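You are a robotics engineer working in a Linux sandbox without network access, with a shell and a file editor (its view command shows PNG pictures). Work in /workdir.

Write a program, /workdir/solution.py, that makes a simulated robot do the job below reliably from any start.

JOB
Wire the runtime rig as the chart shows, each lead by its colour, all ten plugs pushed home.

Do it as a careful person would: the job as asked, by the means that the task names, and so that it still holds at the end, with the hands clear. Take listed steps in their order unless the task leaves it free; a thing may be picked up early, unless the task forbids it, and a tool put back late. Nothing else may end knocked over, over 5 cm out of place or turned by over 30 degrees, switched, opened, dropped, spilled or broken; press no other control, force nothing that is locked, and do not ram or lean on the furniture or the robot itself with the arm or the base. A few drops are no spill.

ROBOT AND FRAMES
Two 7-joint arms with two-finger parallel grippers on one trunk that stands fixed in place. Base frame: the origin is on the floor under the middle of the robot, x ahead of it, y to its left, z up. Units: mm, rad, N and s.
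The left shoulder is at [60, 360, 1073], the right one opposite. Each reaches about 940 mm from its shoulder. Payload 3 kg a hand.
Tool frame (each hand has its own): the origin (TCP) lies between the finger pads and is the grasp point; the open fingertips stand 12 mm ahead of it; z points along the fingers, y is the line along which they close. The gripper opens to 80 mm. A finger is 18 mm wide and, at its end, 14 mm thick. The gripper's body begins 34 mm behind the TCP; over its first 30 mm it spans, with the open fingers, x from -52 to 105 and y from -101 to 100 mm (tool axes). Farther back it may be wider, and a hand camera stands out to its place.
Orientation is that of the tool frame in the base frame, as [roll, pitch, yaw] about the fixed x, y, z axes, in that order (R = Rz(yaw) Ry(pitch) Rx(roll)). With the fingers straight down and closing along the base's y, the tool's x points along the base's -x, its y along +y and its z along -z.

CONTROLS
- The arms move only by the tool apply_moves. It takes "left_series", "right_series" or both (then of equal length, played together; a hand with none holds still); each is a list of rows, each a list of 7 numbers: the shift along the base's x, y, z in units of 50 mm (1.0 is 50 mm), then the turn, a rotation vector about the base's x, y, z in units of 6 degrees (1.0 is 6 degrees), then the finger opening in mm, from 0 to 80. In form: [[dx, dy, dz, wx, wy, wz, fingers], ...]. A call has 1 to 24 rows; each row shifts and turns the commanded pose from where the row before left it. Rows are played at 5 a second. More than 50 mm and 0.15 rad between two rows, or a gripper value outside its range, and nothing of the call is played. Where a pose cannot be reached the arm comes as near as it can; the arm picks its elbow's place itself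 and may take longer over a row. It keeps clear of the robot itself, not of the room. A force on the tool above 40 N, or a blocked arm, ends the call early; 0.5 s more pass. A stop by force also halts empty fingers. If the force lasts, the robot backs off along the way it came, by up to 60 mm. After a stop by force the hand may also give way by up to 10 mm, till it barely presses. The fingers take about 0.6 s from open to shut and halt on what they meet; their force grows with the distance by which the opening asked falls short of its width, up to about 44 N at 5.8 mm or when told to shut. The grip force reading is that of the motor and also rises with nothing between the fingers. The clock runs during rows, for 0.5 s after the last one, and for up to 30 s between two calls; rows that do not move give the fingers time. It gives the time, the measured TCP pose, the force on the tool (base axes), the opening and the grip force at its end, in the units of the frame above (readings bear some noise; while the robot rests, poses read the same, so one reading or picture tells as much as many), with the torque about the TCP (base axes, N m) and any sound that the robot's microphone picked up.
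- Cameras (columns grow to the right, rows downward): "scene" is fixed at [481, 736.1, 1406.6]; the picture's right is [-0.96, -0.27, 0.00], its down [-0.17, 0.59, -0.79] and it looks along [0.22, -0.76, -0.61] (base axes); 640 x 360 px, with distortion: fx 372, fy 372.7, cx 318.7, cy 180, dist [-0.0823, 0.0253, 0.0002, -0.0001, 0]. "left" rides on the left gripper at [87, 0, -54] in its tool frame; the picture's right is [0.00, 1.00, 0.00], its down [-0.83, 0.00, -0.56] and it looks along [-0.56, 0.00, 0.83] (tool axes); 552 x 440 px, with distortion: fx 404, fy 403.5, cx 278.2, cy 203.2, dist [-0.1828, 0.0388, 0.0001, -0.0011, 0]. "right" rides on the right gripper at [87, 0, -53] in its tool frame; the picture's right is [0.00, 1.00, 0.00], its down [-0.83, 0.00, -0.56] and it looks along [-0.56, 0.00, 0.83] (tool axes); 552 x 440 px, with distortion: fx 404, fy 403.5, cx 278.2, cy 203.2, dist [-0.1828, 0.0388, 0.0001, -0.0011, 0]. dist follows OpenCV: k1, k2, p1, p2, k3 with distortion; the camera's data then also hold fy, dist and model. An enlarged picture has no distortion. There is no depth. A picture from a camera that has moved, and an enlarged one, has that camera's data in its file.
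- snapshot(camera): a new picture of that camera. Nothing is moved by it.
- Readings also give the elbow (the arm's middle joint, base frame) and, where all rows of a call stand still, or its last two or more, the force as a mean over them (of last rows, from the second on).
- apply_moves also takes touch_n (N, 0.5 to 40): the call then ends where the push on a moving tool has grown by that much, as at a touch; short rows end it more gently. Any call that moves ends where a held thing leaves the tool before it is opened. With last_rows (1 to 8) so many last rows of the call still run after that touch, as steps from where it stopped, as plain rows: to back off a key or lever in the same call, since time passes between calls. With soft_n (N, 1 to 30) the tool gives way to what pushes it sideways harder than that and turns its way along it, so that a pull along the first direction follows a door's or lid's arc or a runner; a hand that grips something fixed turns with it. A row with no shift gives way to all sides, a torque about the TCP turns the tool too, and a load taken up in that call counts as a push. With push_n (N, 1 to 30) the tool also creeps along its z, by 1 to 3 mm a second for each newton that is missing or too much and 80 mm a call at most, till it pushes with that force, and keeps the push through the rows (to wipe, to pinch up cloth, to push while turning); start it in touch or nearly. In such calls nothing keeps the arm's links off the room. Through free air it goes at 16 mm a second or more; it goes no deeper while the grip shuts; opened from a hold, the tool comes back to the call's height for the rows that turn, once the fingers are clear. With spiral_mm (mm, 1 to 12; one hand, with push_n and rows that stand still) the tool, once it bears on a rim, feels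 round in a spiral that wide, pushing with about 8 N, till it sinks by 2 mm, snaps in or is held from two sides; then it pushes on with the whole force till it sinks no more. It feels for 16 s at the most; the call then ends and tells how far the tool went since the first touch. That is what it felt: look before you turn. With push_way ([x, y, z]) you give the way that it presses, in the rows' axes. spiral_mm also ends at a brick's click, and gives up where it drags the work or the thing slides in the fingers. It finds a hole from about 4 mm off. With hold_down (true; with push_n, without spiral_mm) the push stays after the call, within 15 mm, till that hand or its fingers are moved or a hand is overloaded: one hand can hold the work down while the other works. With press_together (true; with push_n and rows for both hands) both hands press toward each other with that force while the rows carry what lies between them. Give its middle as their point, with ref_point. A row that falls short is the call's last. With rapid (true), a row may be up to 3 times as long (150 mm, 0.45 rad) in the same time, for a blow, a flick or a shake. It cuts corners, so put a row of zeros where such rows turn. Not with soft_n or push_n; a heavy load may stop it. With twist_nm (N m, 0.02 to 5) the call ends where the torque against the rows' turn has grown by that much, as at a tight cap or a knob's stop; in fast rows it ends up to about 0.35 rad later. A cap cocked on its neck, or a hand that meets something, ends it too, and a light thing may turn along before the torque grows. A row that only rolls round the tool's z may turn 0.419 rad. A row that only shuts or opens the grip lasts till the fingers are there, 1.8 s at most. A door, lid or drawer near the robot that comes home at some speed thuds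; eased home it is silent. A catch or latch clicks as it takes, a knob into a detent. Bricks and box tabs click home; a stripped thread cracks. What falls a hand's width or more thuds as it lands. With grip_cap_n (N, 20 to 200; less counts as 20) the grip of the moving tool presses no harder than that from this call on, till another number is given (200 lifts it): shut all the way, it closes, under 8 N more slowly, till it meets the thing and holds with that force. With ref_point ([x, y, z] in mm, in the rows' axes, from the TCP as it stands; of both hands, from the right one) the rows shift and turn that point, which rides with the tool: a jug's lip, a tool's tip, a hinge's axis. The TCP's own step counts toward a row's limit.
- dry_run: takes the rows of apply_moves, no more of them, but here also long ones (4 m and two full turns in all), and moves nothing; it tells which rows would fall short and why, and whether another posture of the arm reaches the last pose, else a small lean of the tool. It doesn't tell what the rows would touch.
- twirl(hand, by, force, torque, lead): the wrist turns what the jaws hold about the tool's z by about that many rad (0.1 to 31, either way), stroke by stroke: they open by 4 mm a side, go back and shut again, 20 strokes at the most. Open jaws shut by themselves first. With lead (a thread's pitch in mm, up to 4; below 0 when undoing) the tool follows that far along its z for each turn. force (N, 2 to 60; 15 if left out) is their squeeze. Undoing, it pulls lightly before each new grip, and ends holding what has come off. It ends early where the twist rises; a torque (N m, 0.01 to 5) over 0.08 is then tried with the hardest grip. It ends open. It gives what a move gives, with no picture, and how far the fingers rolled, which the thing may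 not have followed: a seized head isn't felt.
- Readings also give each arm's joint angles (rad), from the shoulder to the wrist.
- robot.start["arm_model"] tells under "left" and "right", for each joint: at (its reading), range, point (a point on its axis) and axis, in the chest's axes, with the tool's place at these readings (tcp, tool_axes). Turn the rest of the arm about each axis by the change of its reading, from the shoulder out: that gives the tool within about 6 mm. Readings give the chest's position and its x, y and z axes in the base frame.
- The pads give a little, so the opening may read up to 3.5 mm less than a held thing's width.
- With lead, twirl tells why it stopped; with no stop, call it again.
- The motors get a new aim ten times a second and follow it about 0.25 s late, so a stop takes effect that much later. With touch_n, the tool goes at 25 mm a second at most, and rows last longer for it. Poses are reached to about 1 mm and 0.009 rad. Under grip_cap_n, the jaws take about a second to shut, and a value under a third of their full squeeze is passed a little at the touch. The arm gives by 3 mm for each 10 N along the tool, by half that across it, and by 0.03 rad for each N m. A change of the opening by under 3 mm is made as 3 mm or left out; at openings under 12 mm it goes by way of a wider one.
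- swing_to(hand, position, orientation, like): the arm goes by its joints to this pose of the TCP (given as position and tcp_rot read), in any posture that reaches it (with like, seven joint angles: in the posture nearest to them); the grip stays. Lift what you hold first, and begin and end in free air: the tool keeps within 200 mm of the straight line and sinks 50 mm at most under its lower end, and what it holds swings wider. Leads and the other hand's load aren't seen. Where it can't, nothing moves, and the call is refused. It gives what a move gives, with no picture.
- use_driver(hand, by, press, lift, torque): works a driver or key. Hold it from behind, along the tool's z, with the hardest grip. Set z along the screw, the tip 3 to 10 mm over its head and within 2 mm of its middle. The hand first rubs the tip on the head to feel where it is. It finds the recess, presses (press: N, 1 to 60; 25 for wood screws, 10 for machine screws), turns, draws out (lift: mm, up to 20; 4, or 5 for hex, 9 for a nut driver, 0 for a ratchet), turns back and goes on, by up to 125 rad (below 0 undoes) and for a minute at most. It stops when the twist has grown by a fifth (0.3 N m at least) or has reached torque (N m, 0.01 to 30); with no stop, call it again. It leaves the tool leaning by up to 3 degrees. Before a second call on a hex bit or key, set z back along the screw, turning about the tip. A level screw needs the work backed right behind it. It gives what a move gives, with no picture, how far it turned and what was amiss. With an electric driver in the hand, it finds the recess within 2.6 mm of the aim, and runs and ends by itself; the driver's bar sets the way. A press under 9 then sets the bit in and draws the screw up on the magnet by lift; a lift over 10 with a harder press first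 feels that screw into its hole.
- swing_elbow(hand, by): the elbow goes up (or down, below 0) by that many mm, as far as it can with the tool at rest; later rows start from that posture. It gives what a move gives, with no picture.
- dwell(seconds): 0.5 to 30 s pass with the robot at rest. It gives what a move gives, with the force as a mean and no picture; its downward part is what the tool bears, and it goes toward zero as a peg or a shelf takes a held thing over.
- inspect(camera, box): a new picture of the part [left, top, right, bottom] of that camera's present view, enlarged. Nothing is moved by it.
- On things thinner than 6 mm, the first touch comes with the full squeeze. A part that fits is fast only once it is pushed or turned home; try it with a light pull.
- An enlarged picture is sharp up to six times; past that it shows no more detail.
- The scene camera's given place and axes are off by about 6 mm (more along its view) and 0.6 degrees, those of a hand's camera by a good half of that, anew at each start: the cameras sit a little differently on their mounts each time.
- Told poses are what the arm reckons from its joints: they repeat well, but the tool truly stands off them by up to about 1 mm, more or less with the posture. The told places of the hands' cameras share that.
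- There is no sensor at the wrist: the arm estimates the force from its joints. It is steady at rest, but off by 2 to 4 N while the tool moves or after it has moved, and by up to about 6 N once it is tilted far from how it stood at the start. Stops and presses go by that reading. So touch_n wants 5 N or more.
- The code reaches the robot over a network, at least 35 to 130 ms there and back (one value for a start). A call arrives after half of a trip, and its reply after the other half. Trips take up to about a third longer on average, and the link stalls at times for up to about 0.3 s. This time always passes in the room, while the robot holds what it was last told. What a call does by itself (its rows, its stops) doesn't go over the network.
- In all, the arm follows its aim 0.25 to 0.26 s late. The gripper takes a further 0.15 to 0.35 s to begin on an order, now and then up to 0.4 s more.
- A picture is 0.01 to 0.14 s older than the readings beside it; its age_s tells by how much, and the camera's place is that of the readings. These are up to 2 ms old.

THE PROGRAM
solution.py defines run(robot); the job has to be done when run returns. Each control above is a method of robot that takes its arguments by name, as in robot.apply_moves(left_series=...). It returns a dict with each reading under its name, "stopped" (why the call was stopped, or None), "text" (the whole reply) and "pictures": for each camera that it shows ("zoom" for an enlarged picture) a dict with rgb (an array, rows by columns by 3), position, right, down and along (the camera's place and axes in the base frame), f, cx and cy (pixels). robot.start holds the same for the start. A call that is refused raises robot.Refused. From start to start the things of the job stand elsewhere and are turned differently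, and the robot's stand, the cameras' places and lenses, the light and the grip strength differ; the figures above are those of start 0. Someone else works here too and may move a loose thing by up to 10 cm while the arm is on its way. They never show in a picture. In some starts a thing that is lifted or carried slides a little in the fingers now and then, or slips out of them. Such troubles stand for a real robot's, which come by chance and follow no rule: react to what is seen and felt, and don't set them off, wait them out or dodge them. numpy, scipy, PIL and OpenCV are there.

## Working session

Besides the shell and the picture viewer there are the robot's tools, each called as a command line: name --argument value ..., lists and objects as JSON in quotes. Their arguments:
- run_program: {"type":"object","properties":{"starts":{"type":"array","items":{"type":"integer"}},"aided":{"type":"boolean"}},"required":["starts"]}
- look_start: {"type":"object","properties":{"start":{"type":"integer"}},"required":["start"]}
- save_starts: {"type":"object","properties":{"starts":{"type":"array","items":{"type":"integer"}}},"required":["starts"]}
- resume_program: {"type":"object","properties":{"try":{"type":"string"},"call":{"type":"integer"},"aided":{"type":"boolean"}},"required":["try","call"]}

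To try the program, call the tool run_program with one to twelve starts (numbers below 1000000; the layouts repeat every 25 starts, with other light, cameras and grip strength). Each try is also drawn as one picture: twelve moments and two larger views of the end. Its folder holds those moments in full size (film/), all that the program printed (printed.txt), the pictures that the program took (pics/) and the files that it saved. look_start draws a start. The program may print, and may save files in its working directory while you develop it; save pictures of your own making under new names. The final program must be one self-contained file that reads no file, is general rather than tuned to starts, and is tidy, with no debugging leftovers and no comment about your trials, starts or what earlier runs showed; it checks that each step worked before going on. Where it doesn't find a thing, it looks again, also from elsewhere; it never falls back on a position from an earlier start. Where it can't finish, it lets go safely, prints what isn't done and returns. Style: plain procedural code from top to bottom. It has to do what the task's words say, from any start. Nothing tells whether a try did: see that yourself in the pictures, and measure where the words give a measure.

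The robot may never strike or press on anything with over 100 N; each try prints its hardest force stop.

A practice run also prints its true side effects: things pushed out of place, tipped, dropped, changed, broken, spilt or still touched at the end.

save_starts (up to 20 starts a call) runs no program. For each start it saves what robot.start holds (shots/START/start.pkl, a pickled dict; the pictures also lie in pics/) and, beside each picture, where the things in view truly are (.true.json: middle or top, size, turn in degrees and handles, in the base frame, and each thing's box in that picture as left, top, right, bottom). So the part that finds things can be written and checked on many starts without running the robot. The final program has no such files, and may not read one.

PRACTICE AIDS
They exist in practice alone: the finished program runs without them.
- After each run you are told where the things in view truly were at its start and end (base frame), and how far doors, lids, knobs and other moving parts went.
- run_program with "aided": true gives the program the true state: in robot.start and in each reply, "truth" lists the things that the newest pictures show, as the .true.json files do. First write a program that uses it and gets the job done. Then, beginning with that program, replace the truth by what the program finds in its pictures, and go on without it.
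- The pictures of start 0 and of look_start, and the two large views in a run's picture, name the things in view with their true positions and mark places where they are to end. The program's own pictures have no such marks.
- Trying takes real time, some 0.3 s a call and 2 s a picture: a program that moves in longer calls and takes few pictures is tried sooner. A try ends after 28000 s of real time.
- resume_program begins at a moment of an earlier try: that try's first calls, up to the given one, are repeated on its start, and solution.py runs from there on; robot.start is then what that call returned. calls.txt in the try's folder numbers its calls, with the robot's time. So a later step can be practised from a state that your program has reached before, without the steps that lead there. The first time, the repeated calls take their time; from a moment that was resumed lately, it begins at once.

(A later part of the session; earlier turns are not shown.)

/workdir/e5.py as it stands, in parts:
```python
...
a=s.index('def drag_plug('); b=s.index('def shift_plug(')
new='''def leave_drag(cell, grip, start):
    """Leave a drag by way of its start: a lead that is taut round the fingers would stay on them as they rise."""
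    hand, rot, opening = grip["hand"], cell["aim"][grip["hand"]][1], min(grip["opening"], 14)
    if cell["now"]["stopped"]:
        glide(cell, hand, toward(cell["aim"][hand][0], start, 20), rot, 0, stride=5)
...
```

View /workdir/tmp/a.png

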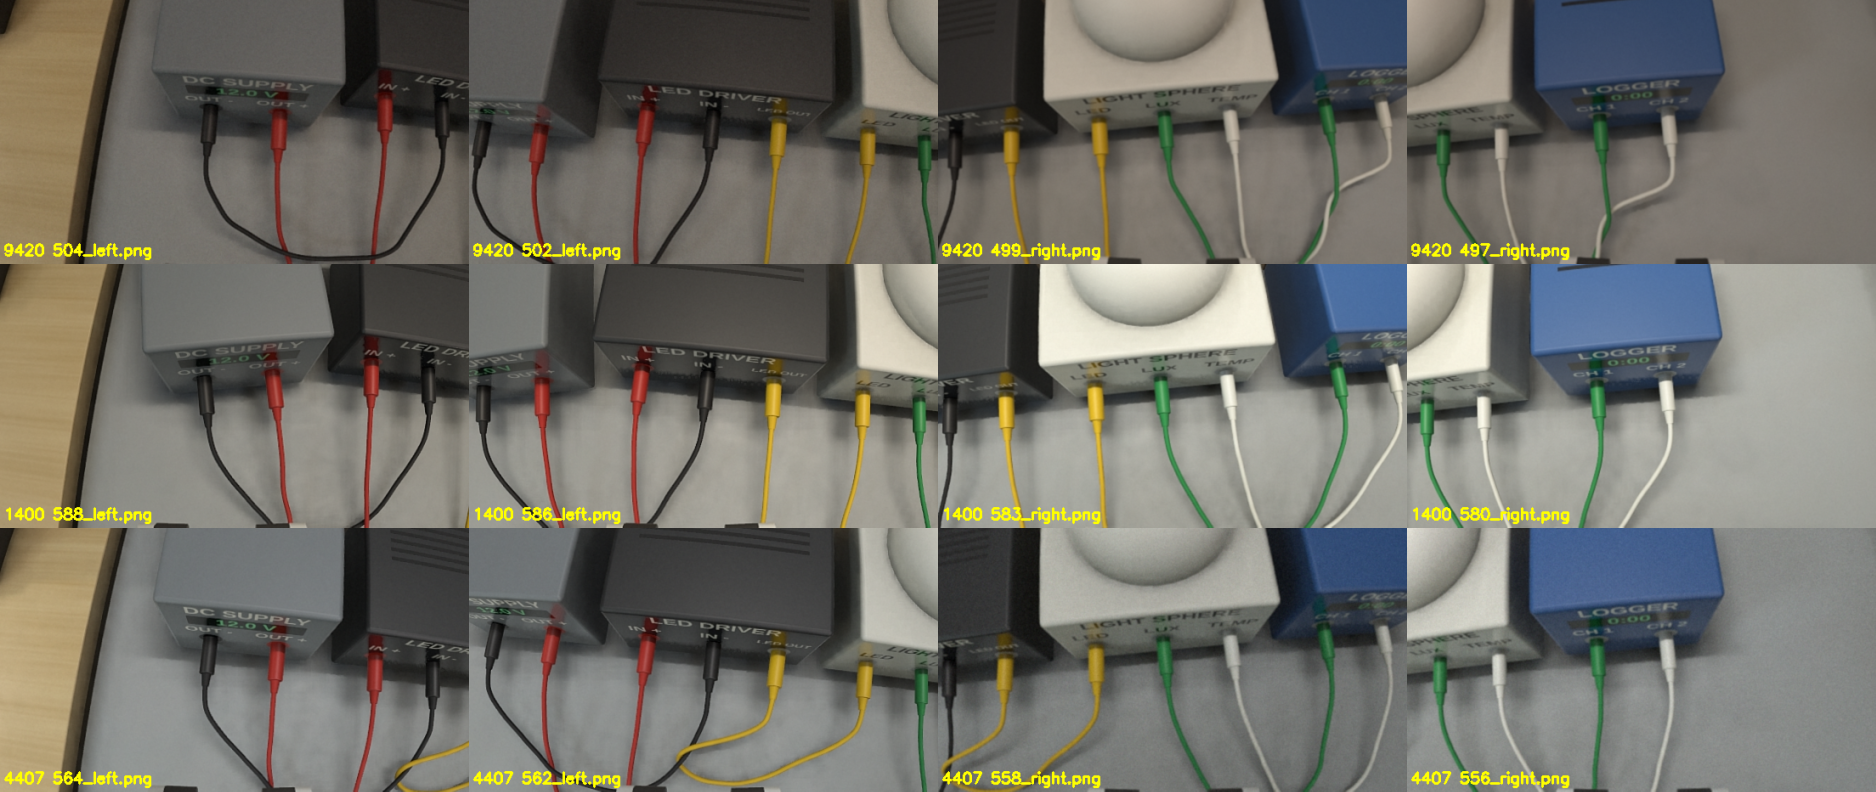

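run_program --starts '[20403,21404,22405,23408,24409,25410,26412,27415,28417,29421,30423,31424]'

```text
start 20403: the program ran to its end; ended at 679 s after 511 calls; force stops 0; side effects: none; picture: runs/044_start20403/film.png
truly, at the start (base frame, mm): black lead middle [475.0, 88.0, 743.0]; black plug middle [578.0, 105.0, 746.0], turned -99.0 degrees; black plug middle [567.0, 40.0, 746.0], turned -99.0 degrees; red lead middle [484.0, 208.0, 743.0]; red plug middle [588.0, 210.0, 746.0], turned -107.0 degrees; red plug middle [568.0, 147.0, 746.0], turned -107.0 degrees; yellow lead middle [456.0, -81.0, 744.0]; yellow plug middle [538.0, -23.0, 746.0], turned -71.0 degrees; yellow plug middle [555.0, -78.0, 747.0], turned -72.0 degrees; green lead middle [456.0, -277.0, 743.0]; green plug middle [558.0, -286.0, 746.0], turned -114.0 degrees; green plug middle [532.0, -346.0, 746.0], turned -113.0 degrees; white lead middle [474.0, -138.0, 744.0]; white plug middle [573.0, -159.0, 746.0], turned -120.0 degrees; white plug middle [545.0, -211.0, 746.0], turned -119.0 degrees; bench supply middle [775.0, 183.0, 795.0], turned -90.0 degrees
truly, at the end (base frame, mm): black lead middle [593.0, 114.0, 767.0]; black plug middle [677.0, 211.0, 782.0], turned -89.0 degrees; black plug middle [678.0, 18.0, 782.0], turned -90.0 degrees; red lead middle [582.0, 115.0, 763.0]; red plug middle [677.0, 155.0, 782.0], turned -90.0 degrees; red plug middle [679.0, 72.0, 782.0], turned -90.0 degrees; yellow lead middle [582.0, -74.0, 765.0]; yellow plug middle [676.0, -36.0, 782.0], turned -91.0 degrees; yellow plug middle [675.0, -111.0, 782.0], turned -90.0 degrees; green lead middle [589.0, -248.0, 767.0]; green plug middle [678.0, -165.0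, 782.0], turned -89.0 degrees; green plug middle [677.0, -306.0, 782.0], turned -88.0 degrees; white lead middle [590.0, -273.0, 766.0]; white plug middle [677.0, -219.0, 782.0], turned -91.0 degrees; white plug middle [677.0, -361.0, 782.0], turned -91.0 degrees; fume fan middle [800.0, 480.0, 845.0], turned 180.0 degrees

start 21404: the program ran to its end; ended at 568 s after 450 calls; force stops 0; side effects: none; picture: runs/044_start21404/film.png
truly, at the start (base frame, mm): black lead middle [613.0, 57.0, 743.0]; black plug middle [703.0, 109.0, 746.0], turned -78.0 degrees; black plug middle [716.0, 45.0, 746.0], turned -78.0 degrees; red lead middle [632.0, 227.0, 743.0]; red plug middle [733.0, 252.0, 746.0], turned -94.0 degrees; red plug middle [727.0, 186.0, 746.0], turned -94.0 degrees; yellow lead middle [588.0, -103.0, 743.0]; yellow plug middle [676.0, -54.0, 746.0], turned -80.0 degrees; yellow plug middle [688.0, -119.0, 746.0], turned -80.0 degrees; green lead middle [555.0, -311.0, 743.0]; green plug middle [657.0, -323.0, 746.0], turned -115.0 degrees; green plug middle [629.0, -383.0, 746.0], turned -115.0 degrees; white lead middle [644.0, -259.0, 743.0]; white plug middle [738.0, -217.0, 746.0], turned -84.0 degrees; white plug middle [744.0, -283.0, 746.0], turned -84.0 degrees; runtime logger middle [850.0, -332.0, 795.0], turned -90.0 degrees
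truly, at the end (base frame, mm): black lead middle [692.0, 115.0, 767.0]; black plug middle [777.0, 211.0, 782.0], turned -89.0 degrees; black plug middle [779.0, 22.0, 782.0], turned -90.0 degrees; red lead middle [682.0, 115.0, 763.0]; red plug middle [778.0, 155.0, 782.0], turned -90.0 degrees; red plug middle [779.0, 76.0, 782.0], turned -90.0 degrees; yellow lead middle [682.0, -73.0, 763.0]; yellow plug middle [775.0, -32.0, 782.0], turned -90.0 degrees; yellow plug middle [774.0, -113.0, 781.0], turned -90.0 degrees; green lead middle [688.0, -235.0, 779.0]; green plug middle [777.0, -167.0, 782.0], turned 91.0 degrees; green plug middle [777.0, -304.0, 782.0], turned -90.0 degrees; white lead middle [686.0, -291.0, 765.0]; white plug middle [777.0, -221.0, 782.0], turned -89.0 degrees; white plug middle [778.0, -360.0, 782.0], turned -91.0 degrees; fume fan middle [900.0, 480.0, 845.0], turned 180.0 degrees

start 22405: the program ran to its end; ended at 640 s after 508 calls; force stops 0; side effects: none; picture: runs/044_start22405/film.png
truly, at the start (base frame, mm): black lead middle [546.0, 151.0, 743.0]; black plug middle [649.0, 163.0, 746.0], turned -102.0 degrees; black plug middle [636.0, 99.0, 746.0], turned -102.0 degrees; red lead middle [540.0, 340.0, 743.0]; red plug middle [644.0, 333.0, 746.0], turned -113.0 degrees; red plug middle [619.0, 272.0, 746.0], turned -113.0 degrees; yellow lead middle [522.0, 0.0, 743.0]; yellow plug middle [606.0, 56.0, 746.0], turned -75.0 degrees; yellow plug middle [622.0, -8.0, 746.0], turned -75.0 degrees; green lead middle [577.0, -222.0, 743.0]; green plug middle [678.0, -240.0, 746.0], turned -119.0 degrees; green plug middle [645.0, -298.0, 746.0], turned -119.0 degrees; white lead middle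 [546.0, -131.0, 743.0]; white plug middle [632.0, -76.0, 746.0], turned -76.0 degrees; white plug middle [648.0, -140.0, 746.0], turned -76.0 degrees; runtime logger middle [800.0, -232.0, 795.0], turned -90.0 degrees
truly, at the end (base frame, mm): black lead middle [637.0, 208.0, 767.0]; black plug middle [716.0, 310.0, 782.0], turned -84.0 degrees; black plug middle [728.0, 115.0, 782.0], turned -90.0 degrees; red lead middle [629.0, 206.0, 764.0]; red plug middle [721.0, 255.0, 782.0], turned -84.0 degrees; red plug middle [729.0, 169.0, 782.0], turned -90.0 degrees; yellow lead middle [631.0, 23.0, 766.0]; yellow plug middle [725.0, 61.0, 782.0], turned -89.0 degrees; yellow plug middle [724.0, -13.0, 782.0], turned -90.0 degrees; green lead middle [636.0, -139.0, 764.0]; green plug middle [726.0, -67.0, 782.0], turned -90.0 degrees; green plug middle [727.0, -204.0, 782.0], turned -90.0 degrees; white lead middle [646.0, -174.0, 765.0]; white plug middle [727.0, -121.0, 782.0], turned -90.0 degrees; white plug middle [726.0, -259.0, 782.0], turned -91.0 degrees; bench supply middle [815.0, 293.0, 795.0], turned -84.0 degrees

start 23408: the program ran to its end; ended at 767 s after 582 calls; force stops 0; side effects: none; picture: runs/044_start23408/film.png
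truly, at the start (base frame, mm): black lead middle [471.0, 122.0, 743.0]; black plug middle [558.0, 178.0, 746.0], turned -76.0 degrees; black plug middle [574.0, 114.0, 746.0], turned -76.0 degrees; red lead middle [474.0, 304.0, 743.0]; red plug middle [578.0, 300.0, 746.0], turned -111.0 degrees; red plug middle [554.0, 238.0, 746.0], turned -111.0 degrees; yellow lead middle [514.0, 15.0, 743.0]; yellow plug middle [604.0, 61.0, 746.0], turned -82.0 degrees; yellow plug middle [613.0, -4.0, 746.0], turned -82.0 degrees; green lead middle [470.0, -251.0, 743.0]; green plug middle [543.0, -179.0, 746.0], turned -64.0 degrees; green plug middle [572.0, -239.0, 746.0], turned -64.0 degrees; white lead middle [408.0, 38.0, 741.0]; white plug middle [510.0, 27.0, 746.0], turned -116.0 degrees; white plug middle [482.0, -33.0, 746.0], turned -115.0 degrees; bench supply middle [775.0, 283.0, 795.0], turned -90.0 degrees
truly, at the end (base frame, mm): black lead middle [593.0, 215.0, 767.0]; black plug middle [678.0, 311.0, 782.0], turned -89.0 degrees; black plug middle [678.0, 121.0, 782.0], turned -90.0 degrees; red lead middle [582.0, 214.0, 763.0]; red plug middle [677.0, 255.0, 782.0], turned -90.0 degrees; red plug middle [678.0, 175.0, 782.0], turned -90.0 degrees; yellow lead middle [581.0, 27.0, 764.0]; yellow plug middle [675.0, 66.0, 782.0], turned -89.0 degrees; yellow plug middle [674.0, -13.0, 782.0], turned -90.0 degrees; green lead middle [585.0, -134.0, 767.0]; green plug middle [676.0, -67.0, 782.0], turned -90.0 degrees; green plug middle [677.0, -203.0, 782.0], turned -91.0 degrees; white lead middle [585.0, -190.0, 764.0]; white plug middle [676.0, -121.0, 782.0], turned -90.0 degrees; white plug middle [677.0, -259.0, 782.0], turned -91.0 degrees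; bench supply middle [775.0, 283.0, 795.0], turned -90.0 degrees

start 24409: the program ran to its end; ended at 535 s after 440 calls; force stops 0; side effects: none; picture: runs/044_start24409/film.png
truly, at the start (base frame, mm): black lead middle [586.0, 114.0, 743.0]; black plug middle [658.0, 189.0, 746.0], turned -63.0 degrees; black plug middle [688.0, 130.0, 746.0], turned -63.0 degrees; red lead middle [608.0, 317.0, 743.0]; red plug middle [713.0, 313.0, 746.0], turned -111.0 degrees; red plug middle [689.0, 251.0, 746.0], turned -111.0 degrees; yellow lead middle [609.0, 1.0, 743.0]; yellow plug middle [698.0, 48.0, 746.0], turned -82.0 degrees; yellow plug middle [708.0, -17.0, 746.0], turned -82.0 degrees; green lead middle [515.0, -190.0, 742.0]; green plug middle [614.0, -164.0, 746.0], turned -94.0 degrees; green plug middle [610.0, -229.0, 746.0], turned -94.0 degrees; white lead middle [623.0, -123.0, 743.0]; white plug middle [724.0, -109.0, 746.0], turned -100.0 degrees; white plug middle [713.0, -174.0, 746.0], turned -100.0 degrees; runtime logger middle [850.0, -232.0, 795.0], turned -90.0 degrees
truly, at the end (base frame, mm): black lead middle [681.0, 200.0, 767.0]; black plug middle [758.0, 301.0, 782.0], turned -74.0 degrees; black plug middle [779.0, 121.0, 782.0], turned -90.0 degrees; red lead middle [681.0, 201.0, 764.0]; red plug middle [774.0, 248.0, 782.0], turned -74.0 degrees; red plug middle [779.0, 174.0, 782.0], turned -90.0 degrees; yellow lead middle [682.0, 28.0, 765.0]; yellow plug middle [776.0, 66.0, 782.0], turned -90.0 degrees; yellow plug middle [774.0, -13.0, 782.0], turned -90.0 degrees; green lead middle [685.0, -135.0, 767.0]; green plug middle [777.0, -67.0, 782.0], turned -90.0 degrees; green plug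 middle [776.0, -204.0, 782.0], turned -90.0 degrees; white lead middle [685.0, -190.0, 765.0]; white plug middle [776.0, -121.0, 782.0], turned -90.0 degrees; white plug middle [777.0, -260.0, 782.0], turned -90.0 degrees; bench supply middle [860.0, 302.0, 795.0], turned -74.0 degrees

start 25410: the program ran to its end; ended at 612 s after 485 calls; force stops 0; side effects: none; picture: runs/044_start25410/film.png
truly, at the start (base frame, mm): black lead middle [485.0, 182.0, 743.0]; black plug middle [589.0, 185.0, 746.0], turned -107.0 degrees; black plug middle [569.0, 122.0, 746.0], turned -107.0 degrees; red lead middle [489.0, 307.0, 743.0]; red plug middle [593.0, 301.0, 746.0], turned -112.0 degrees; red plug middle [568.0, 239.0, 746.0], turned -112.0 degrees; yellow lead middle [521.0, -8.0, 743.0]; yellow plug middle [613.0, 32.0, 746.0], turned -85.0 degrees; yellow plug middle [618.0, -33.0, 746.0], turned -85.0 degrees; green lead middle [518.0, -179.0, 743.0]; green plug middle [620.0, -192.0, 746.0], turned -116.0 degrees; green plug middle [591.0, -251.0, 746.0], turned -116.0 degrees; white lead middle [446.0, -102.0, 743.0]; white plug middle [540.0, -61.0, 746.0], turned -85.0 degrees; white plug middle [546.0, -126.0, 746.0], turned -87.0 degrees; runtime logger middle [750.0, -232.0, 795.0], turned -90.0 degrees
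truly, at the end (base frame, mm): black lead middle [593.0, 215.0, 767.0]; black plug middle [677.0, 311.0, 782.0], turned -89.0 degrees; black plug middle [678.0, 119.0, 782.0], turned -90.0 degrees; red lead middle [582.0, 215.0, 763.0]; red plug middle [678.0, 255.0, 782.0], turned -90.0 degrees; red plug middle [678.0, 173.0, 782.0], turned -90.0 degrees; yellow lead middle [583.0, 26.0, 764.0]; yellow plug middle [676.0, 65.0, 782.0], turned -90.0 degrees; yellow plug middle [676.0, -12.0, 782.0], turned -90.0 degrees; green lead middle [588.0, -144.0, 764.0]; green plug middle [677.0, -66.0, 782.0], turned -90.0 degrees; green plug middle [677.0, -204.0, 782.0], turned -90.0 degrees; white lead middle [590.0, -178.0, 760.0]; white plug middle [677.0, -120.0, 782.0], turned -90.0 degrees; white plug middle [677.0, -260.0, 782.0], turned -91.0 degrees; bench supply middle [775.0, 283.0, 795.0], turned -90.0 degrees

start 26412: the program ran to its end; ended at 529 s after 407 calls; force stops 0; side effects: none; picture: runs/044_start26412/film.png
truly, at the start (base frame, mm): black lead middle [557.0, -6.0, 746.0]; black plug middle [618.0, 73.0, 746.0], turned -54.0 degrees; black plug middle [654.0, 34.0, 747.0], turned -56.0 degrees; red lead middle [562.0, 182.0, 743.0]; red plug middle [635.0, 256.0, 746.0], turned -63.0 degrees; red plug middle [665.0, 197.0, 746.0], turned -63.0 degrees; yellow lead middle [555.0, -26.0, 743.0]; yellow plug middle [658.0, -32.0, 746.0], turned -109.0 degrees; yellow plug middle [629.0, -91.0, 746.0], turned -112.0 degrees; green lead middle [524.0, -275.0, 743.0]; green plug middle [624.0, -298.0, 746.0], turned -122.0 degrees; green plug middle [588.0, -354.0, 746.0], turned -122.0 degrees; white lead middle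 [521.0, -165.0, 743.0]; white plug middle [621.0, -141.0, 746.0], turned -95.0 degrees; white plug middle [615.0, -207.0, 746.0], turned -95.0 degrees; runtime logger middle [800.0, -332.0, 795.0], turned -90.0 degrees
truly, at the end (base frame, mm): black lead middle [643.0, 118.0, 766.0]; black plug middle [721.0, 218.0, 782.0], turned -90.0 degrees; black plug middle [729.0, 18.0, 782.0], turned -90.0 degrees; red lead middle [629.0, 115.0, 763.0]; red plug middle [721.0, 163.0, 782.0], turned -91.0 degrees; red plug middle [728.0, 72.0, 782.0], turned -90.0 degrees; yellow lead middle [632.0, -74.0, 764.0]; yellow plug middle [726.0, -36.0, 782.0], turned -91.0 degrees; yellow plug middle [725.0, -113.0, 782.0], turned -90.0 degrees; green lead middle [634.0, -239.0, 769.0]; green plug middle [726.0, -167.0, 782.0], turned -90.0 degrees; green plug middle [727.0, -303.0, 782.0], turned -91.0 degrees; white lead middle [648.0, -259.0, 772.0]; white plug middle [726.0, -221.0, 782.0], turned -90.0 degrees; white plug middle [728.0, -359.0, 782.0], turned -91.0 degrees; fume fan rotor middle [850.0, 484.0, 862.0], turned to 0.0 degrees (shut 0.0, open 360.0)
truly, parts that move: fume fan rotor turns from 0 (shut) to 360 (open) degrees: 0 at the start, 0 to 0 on the way, 0 at the end

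start 27415: the program ran to its end; ended at 690 s after 491 calls; force stops 0; side effects: none; picture: runs/044_start27415/film.png
truly, at the start (base frame, mm): black lead middle [605.0, 44.0, 743.0]; black plug middle [707.0, 65.0, 746.0], turned -97.0 degrees; black plug middle [698.0, 0.0, 746.0], turned -97.0 degrees; red lead middle [612.0, 139.0, 743.0]; red plug middle [698.0, 197.0, 746.0], turned -75.0 degrees; red plug middle [716.0, 133.0, 746.0], turned -75.0 degrees; yellow lead middle [609.0, -145.0, 743.0]; yellow plug middle [696.0, -95.0, 746.0], turned -79.0 degrees; yellow plug middle [708.0, -159.0, 746.0], turned -79.0 degrees; green lead middle [570.0, -345.0, 743.0]; green plug middle [671.0, -327.0, 746.0], turned -99.0 degrees; green plug middle [661.0, -392.0, 746.0], turned -99.0 degrees; white lead middle [522.0, -137.0, 743.0]; white plug middle [625.0, -132.0, 746.0], turned -106.0 degrees; white plug middle [607.0, -195.0, 746.0], turned -106.0 degrees; bench supply middle [875.0, 133.0, 795.0], turned -90.0 degrees
truly, at the end (base frame, mm): black lead middle [693.0, 64.0, 767.0]; black plug middle [777.0, 159.0, 782.0], turned -89.0 degrees; black plug middle [778.0, -32.0, 782.0], turned -91.0 degrees; red lead middle [682.0, 63.0, 763.0]; red plug middle [778.0, 103.0, 782.0], turned -89.0 degrees; red plug middle [778.0, 22.0, 782.0], turned -90.0 degrees; yellow lead middle [682.0, -123.0, 764.0]; yellow plug middle [775.0, -86.0, 782.0], turned -91.0 degrees; yellow plug middle [774.0, -162.0, 782.0], turned -90.0 degrees; green lead middle [688.0, -292.0, 763.0]; green plug middle [777.0, -217.0, 782.0], turned -90.0 degrees; green plug middle [777.0, -354.0, 782.0], turned -90.0 degrees; white lead middle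 [692.0, -324.0, 763.0]; white plug middle [777.0, -271.0, 782.0], turned -90.0 degrees; white plug middle [776.0, -410.0, 782.0], turned -91.0 degrees; fume fan middle [900.0, 430.0, 845.0], turned 180.0 degrees

start 28417: the program ran to its end; ended at 647 s after 477 calls; force stops 0; side effects: none; picture: runs/044_start28417/film.png
truly, at the start (base frame, mm): black lead middle [556.0, 45.0, 743.0]; black plug middle [657.0, 69.0, 746.0], turned -95.0 degrees; black plug middle [651.0, 3.0, 746.0], turned -95.0 degrees; red lead middle [571.0, 195.0, 743.0]; red plug middle [670.0, 225.0, 746.0], turned -92.0 degrees; red plug middle [668.0, 159.0, 746.0], turned -92.0 degrees; yellow lead middle [564.0, -95.0, 744.0]; yellow plug middle [657.0, -55.0, 746.0], turned -84.0 degrees; yellow plug middle [662.0, -119.0, 747.0], turned -89.0 degrees; green lead middle [503.0, -447.0, 743.0]; green plug middle [572.0, -371.0, 746.0], turned -61.0 degrees; green plug middle [604.0, -429.0, 746.0], turned -61.0 degrees; white lead middle [584.0, -145.0, 743.0]; white plug middle [682.0, -177.0, 746.0], turned -126.0 degrees; white plug middle [642.0, -229.0, 746.0], turned -126.0 degrees; runtime logger middle [800.0, -382.0, 795.0], turned -90.0 degrees
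truly, at the end (base frame, mm): black lead middle [636.0, 62.0, 767.0]; black plug middle [713.0, 162.0, 782.0], turned -88.0 degrees; black plug middle [728.0, -32.0, 782.0], turned -90.0 degrees; red lead middle [626.0, 59.0, 763.0]; red plug middle [715.0, 106.0, 782.0], turned -89.0 degrees; red plug middle [728.0, 22.0, 782.0], turned -90.0 degrees; yellow lead middle [632.0, -124.0, 764.0]; yellow plug middle [726.0, -86.0, 782.0], turned -91.0 degrees; yellow plug middle [725.0, -163.0, 782.0], turned -90.0 degrees; green lead middle [634.0, -286.0, 767.0]; green plug middle [726.0, -217.0, 782.0], turned -90.0 degrees; green plug middle [727.0, -355.0, 782.0], turned -90.0 degrees; white lead middle [636.0, -340.0, 767.0]; white plug middle [727.0, -271.0, 782.0], turned -90.0 degrees; white plug middle [727.0, -410.0, 782.0], turned -90.0 degrees; alcohol bottle middle [775.0, 515.0, 830.0], turned -80.0 degrees

start 29421: the program ran to its end; ended at 691 s after 539 calls; force stops 0; side effects: none; picture: runs/044_start29421/film.png
truly, at the start (base frame, mm): black lead middle [527.0, 207.0, 743.0]; black plug middle [631.0, 208.0, 746.0], turned -108.0 degrees; black plug middle [610.0, 145.0, 746.0], turned -108.0 degrees; red lead middle [556.0, 349.0, 743.0]; red plug middle [660.0, 355.0, 746.0], turned -105.0 degrees; red plug middle [643.0, 292.0, 746.0], turned -105.0 degrees; yellow lead middle [528.0, -19.0, 743.0]; yellow plug middle [609.0, 41.0, 746.0], turned -73.0 degrees; yellow plug middle [629.0, -23.0, 746.0], turned -73.0 degrees; green lead middle [528.0, -289.0, 743.0]; green plug middle [590.0, -208.0, 746.0], turned -56.0 degrees; green plug middle [627.0, -263.0, 746.0], turned -56.0 degrees; white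 lead middle [590.0, -97.0, 743.0]; white plug middle [687.0, -63.0, 746.0], turned -89.0 degrees; white plug middle [688.0, -129.0, 746.0], turned -89.0 degrees; runtime logger middle [768.0, -233.0, 795.0], turned -90.0 degrees
truly, at the end (base frame, mm): black lead middle [643.0, 215.0, 767.0]; black plug middle [728.0, 311.0, 782.0], turned -90.0 degrees; black plug middle [728.0, 118.0, 782.0], turned -91.0 degrees; red lead middle [633.0, 220.0, 764.0]; red plug middle [727.0, 255.0, 782.0], turned -90.0 degrees; red plug middle [729.0, 172.0, 782.0], turned -90.0 degrees; yellow lead middle [631.0, 24.0, 765.0]; yellow plug middle [724.0, 64.0, 782.0], turned -90.0 degrees; yellow plug middle [725.0, -13.0, 782.0], turned -90.0 degrees; green lead middle [635.0, -135.0, 766.0]; green plug middle [727.0, -67.0, 782.0], turned -90.0 degrees; green plug middle [727.0, -205.0, 782.0], turned -89.0 degrees; white lead middle [636.0, -192.0, 765.0]; white plug middle [726.0, -121.0, 782.0], turned -90.0 degrees; white plug middle [728.0, -261.0, 782.0], turned -90.0 degrees; alcohol bottle cap middle [775.0, 665.0, 894.0], turned -80.0 degrees

start 30423: the program ran to its end; ended at 583 s after 491 calls; force stops 1, the hardest at 40 N; side effects: none; picture: runs/044_start30423/film.png
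truly, at the start (base frame, mm): black lead middle [586.0, 215.0, 743.0]; black plug middle [690.0, 218.0, 746.0], turned -107.0 degrees; black plug middle [670.0, 155.0, 746.0], turned -107.0 degrees; red lead middle [621.0, 326.0, 743.0]; red plug middle [709.0, 382.0, 746.0], turned -76.0 degrees; red plug middle [725.0, 318.0, 746.0], turned -76.0 degrees; yellow lead middle [569.0, 24.0, 743.0]; yellow plug middle [660.0, 69.0, 746.0], turned -83.0 degrees; yellow plug middle [668.0, 4.0, 746.0], turned -83.0 degrees; green lead middle [535.0, -141.0, 743.0]; green plug middle [628.0, -96.0, 746.0], turned -83.0 degrees; green plug middle [636.0, -162.0, 746.0], turned -83.0 degrees; white lead middle [640.0, -74.0, 745.0]; white plug middle [743.0, -81.0, 746.0], turned -115.0 degrees; white plug middle [715.0, -141.0, 746.0], turned -115.0 degrees; runtime logger middle [823.0, -240.0, 795.0], turned -95.0 degrees
truly, at the end (base frame, mm): black lead middle [687.0, 212.0, 767.0]; black plug middle [763.0, 311.0, 782.0], turned -90.0 degrees; black plug middle [778.0, 117.0, 782.0], turned -90.0 degrees; red lead middle [675.0, 217.0, 763.0]; red plug middle [762.0, 255.0, 782.0], turned -91.0 degrees; red plug middle [777.0, 171.0, 782.0], turned -90.0 degrees; yellow lead middle [682.0, 24.0, 763.0]; yellow plug middle [775.0, 63.0, 782.0], turned -89.0 degrees; yellow plug middle [775.0, -12.0, 781.0], turned -90.0 degrees; green lead middle [686.0, -140.0, 766.0]; green plug middle [777.0, -66.0, 782.0], turned -92.0 degrees; green plug middle [776.0, -214.0, 782.0], turned -90.0 degrees; white lead middle [687.0, -198.0, 767.0]; white plug middle [776.0, -120.0, 782.0], turned -90.0 degrees; white plug middle [778.0, -270.0, 782.0], turned -91.0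 degrees; bench supply middle [860.0, 282.0, 795.0], turned -91.0 degrees

start 31424: the program ran to its end; ended at 534 s after 429 calls; force stops 0; side effects: none; picture: runs/044_start31424/film.png
truly, at the start (base frame, mm): black lead middle [543.0, 166.0, 743.0]; black plug middle [645.0, 147.0, 746.0], turned -119.0 degrees; black plug middle [613.0, 89.0, 746.0], turned -119.0 degrees; red lead middle [586.0, 238.0, 743.0]; red plug middle [687.0, 261.0, 746.0], turned -96.0 degrees; red plug middle [680.0, 195.0, 746.0], turned -96.0 degrees; yellow lead middle [511.0, -31.0, 743.0]; yellow plug middle [592.0, 29.0, 746.0], turned -72.0 degrees; yellow plug middle [612.0, -34.0, 746.0], turned -72.0 degrees; green lead middle [479.0, -174.0, 742.0]; green plug middle [581.0, -165.0, 746.0], turned -104.0 degrees; green plug middle [565.0, -229.0, 746.0], turned -104.0 degrees; white lead middle [568.0, -132.0, 744.0]; white plug middle [670.0, -115.0, 746.0], turned -105.0 degrees; white plug middle [653.0, -179.0, 746.0], turned -105.0 degrees; runtime logger middle [782.0, -284.0, 795.0], turned -91.0 degrees
truly, at the end (base frame, mm): black lead middle [644.0, 164.0, 767.0]; black plug middle [728.0, 261.0, 782.0], turned -89.0 degrees; black plug middle [729.0, 68.0, 782.0], turned -90.0 degrees; red lead middle [633.0, 167.0, 763.0]; red plug middle [728.0, 205.0, 782.0], turned -90.0 degrees; red plug middle [728.0, 122.0, 782.0], turned -90.0 degrees; yellow lead middle [631.0, -25.0, 766.0]; yellow plug middle [725.0, 13.0, 783.0], turned -89.0 degrees; yellow plug middle [724.0, -62.0, 782.0], turned -90.0 degrees; green lead middle [635.0, -186.0, 768.0]; green plug middle [727.0, -117.0, 782.0], turned -90.0 degrees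; green plug middle [728.0, -257.0, 782.0], turned -91.0 degrees; white lead middle [638.0, -249.0, 766.0]; white plug middle [727.0, -171.0, 782.0], turned -90.0 degrees; white plug middle [728.0, -313.0, 782.0], turned -90.0 degrees; fume fan middle [850.0, 530.0, 845.0], turned 180.0 degrees
```

```bash
cd /workdir; cmp solution.py runs/044_start31424/solution.py && echo "same file"; cat runs/044*/printed.txt | wc -c; python3 - <<'EOF'
import cv2,glob,numpy as np,os
rows=[]
for r in ['21404','30423','26412']:
    fs=sorted(glob.glob(f'runs/044_start{r}/pics/*.png'),key=lambda f:int(os.path.basename(f).split('_')[0]))[-4:]
    ims=[]
    for f in fs[::-1]:
        im=cv2.imread(f)[20:330]; cv2.putText(im,r+' '+os.path.basename(f),(4,300),0,.6,(0,255,255),2); ims.append(cv2.resize(im,None,fx=.8,fy=.8,interpolation=cv2.INTER_AREA))
    rows.append(np.hstack(ims))
cv2.imwrite('tmp/a.png',np.vstack(rows))
EOF
```

```text
same file
0
```

View /workdir/tmp/a.png

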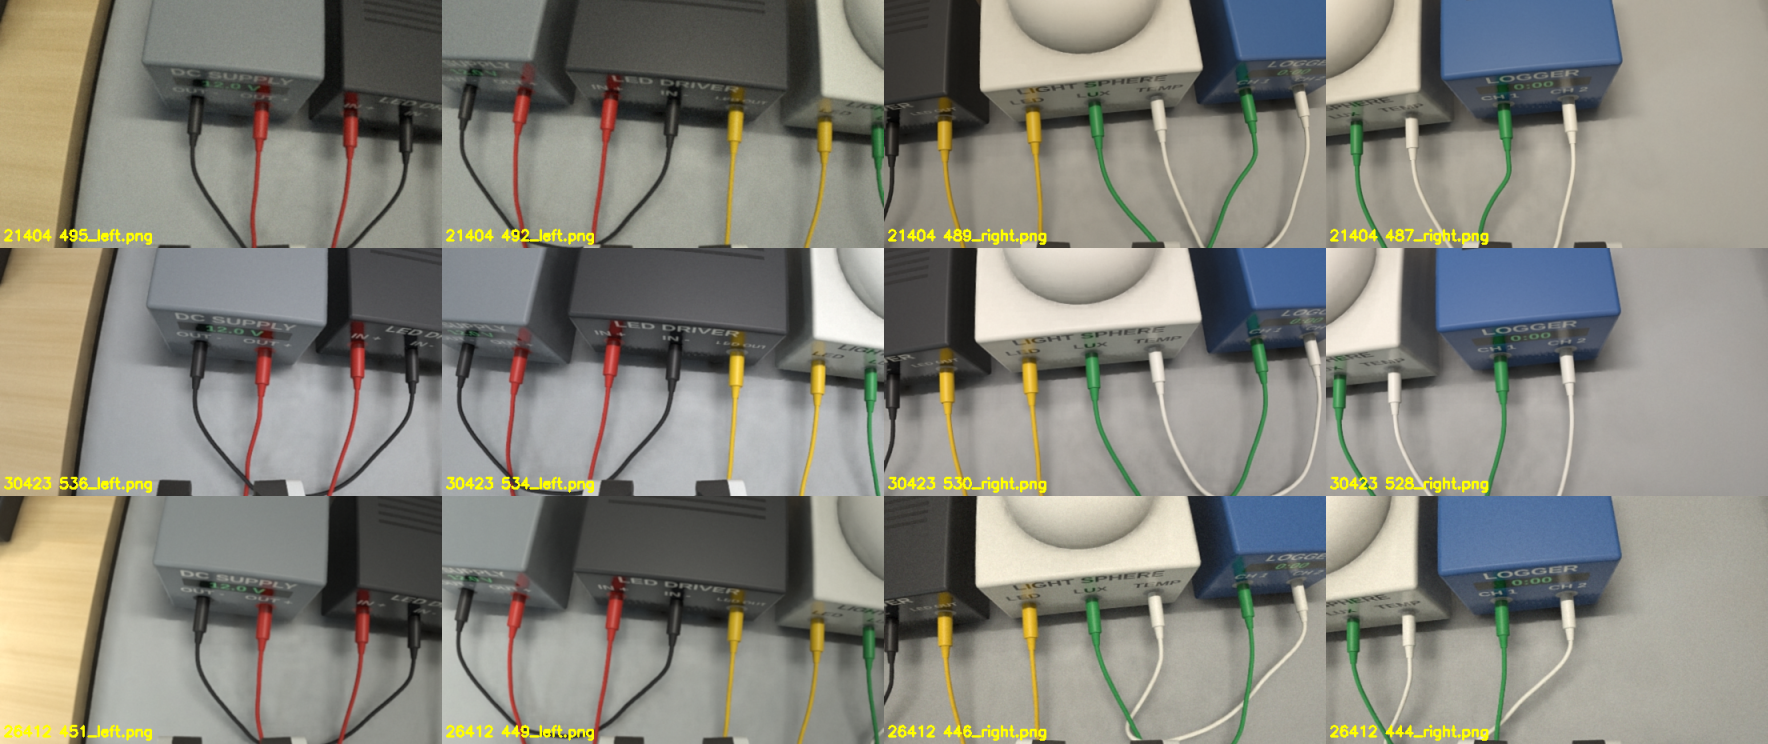

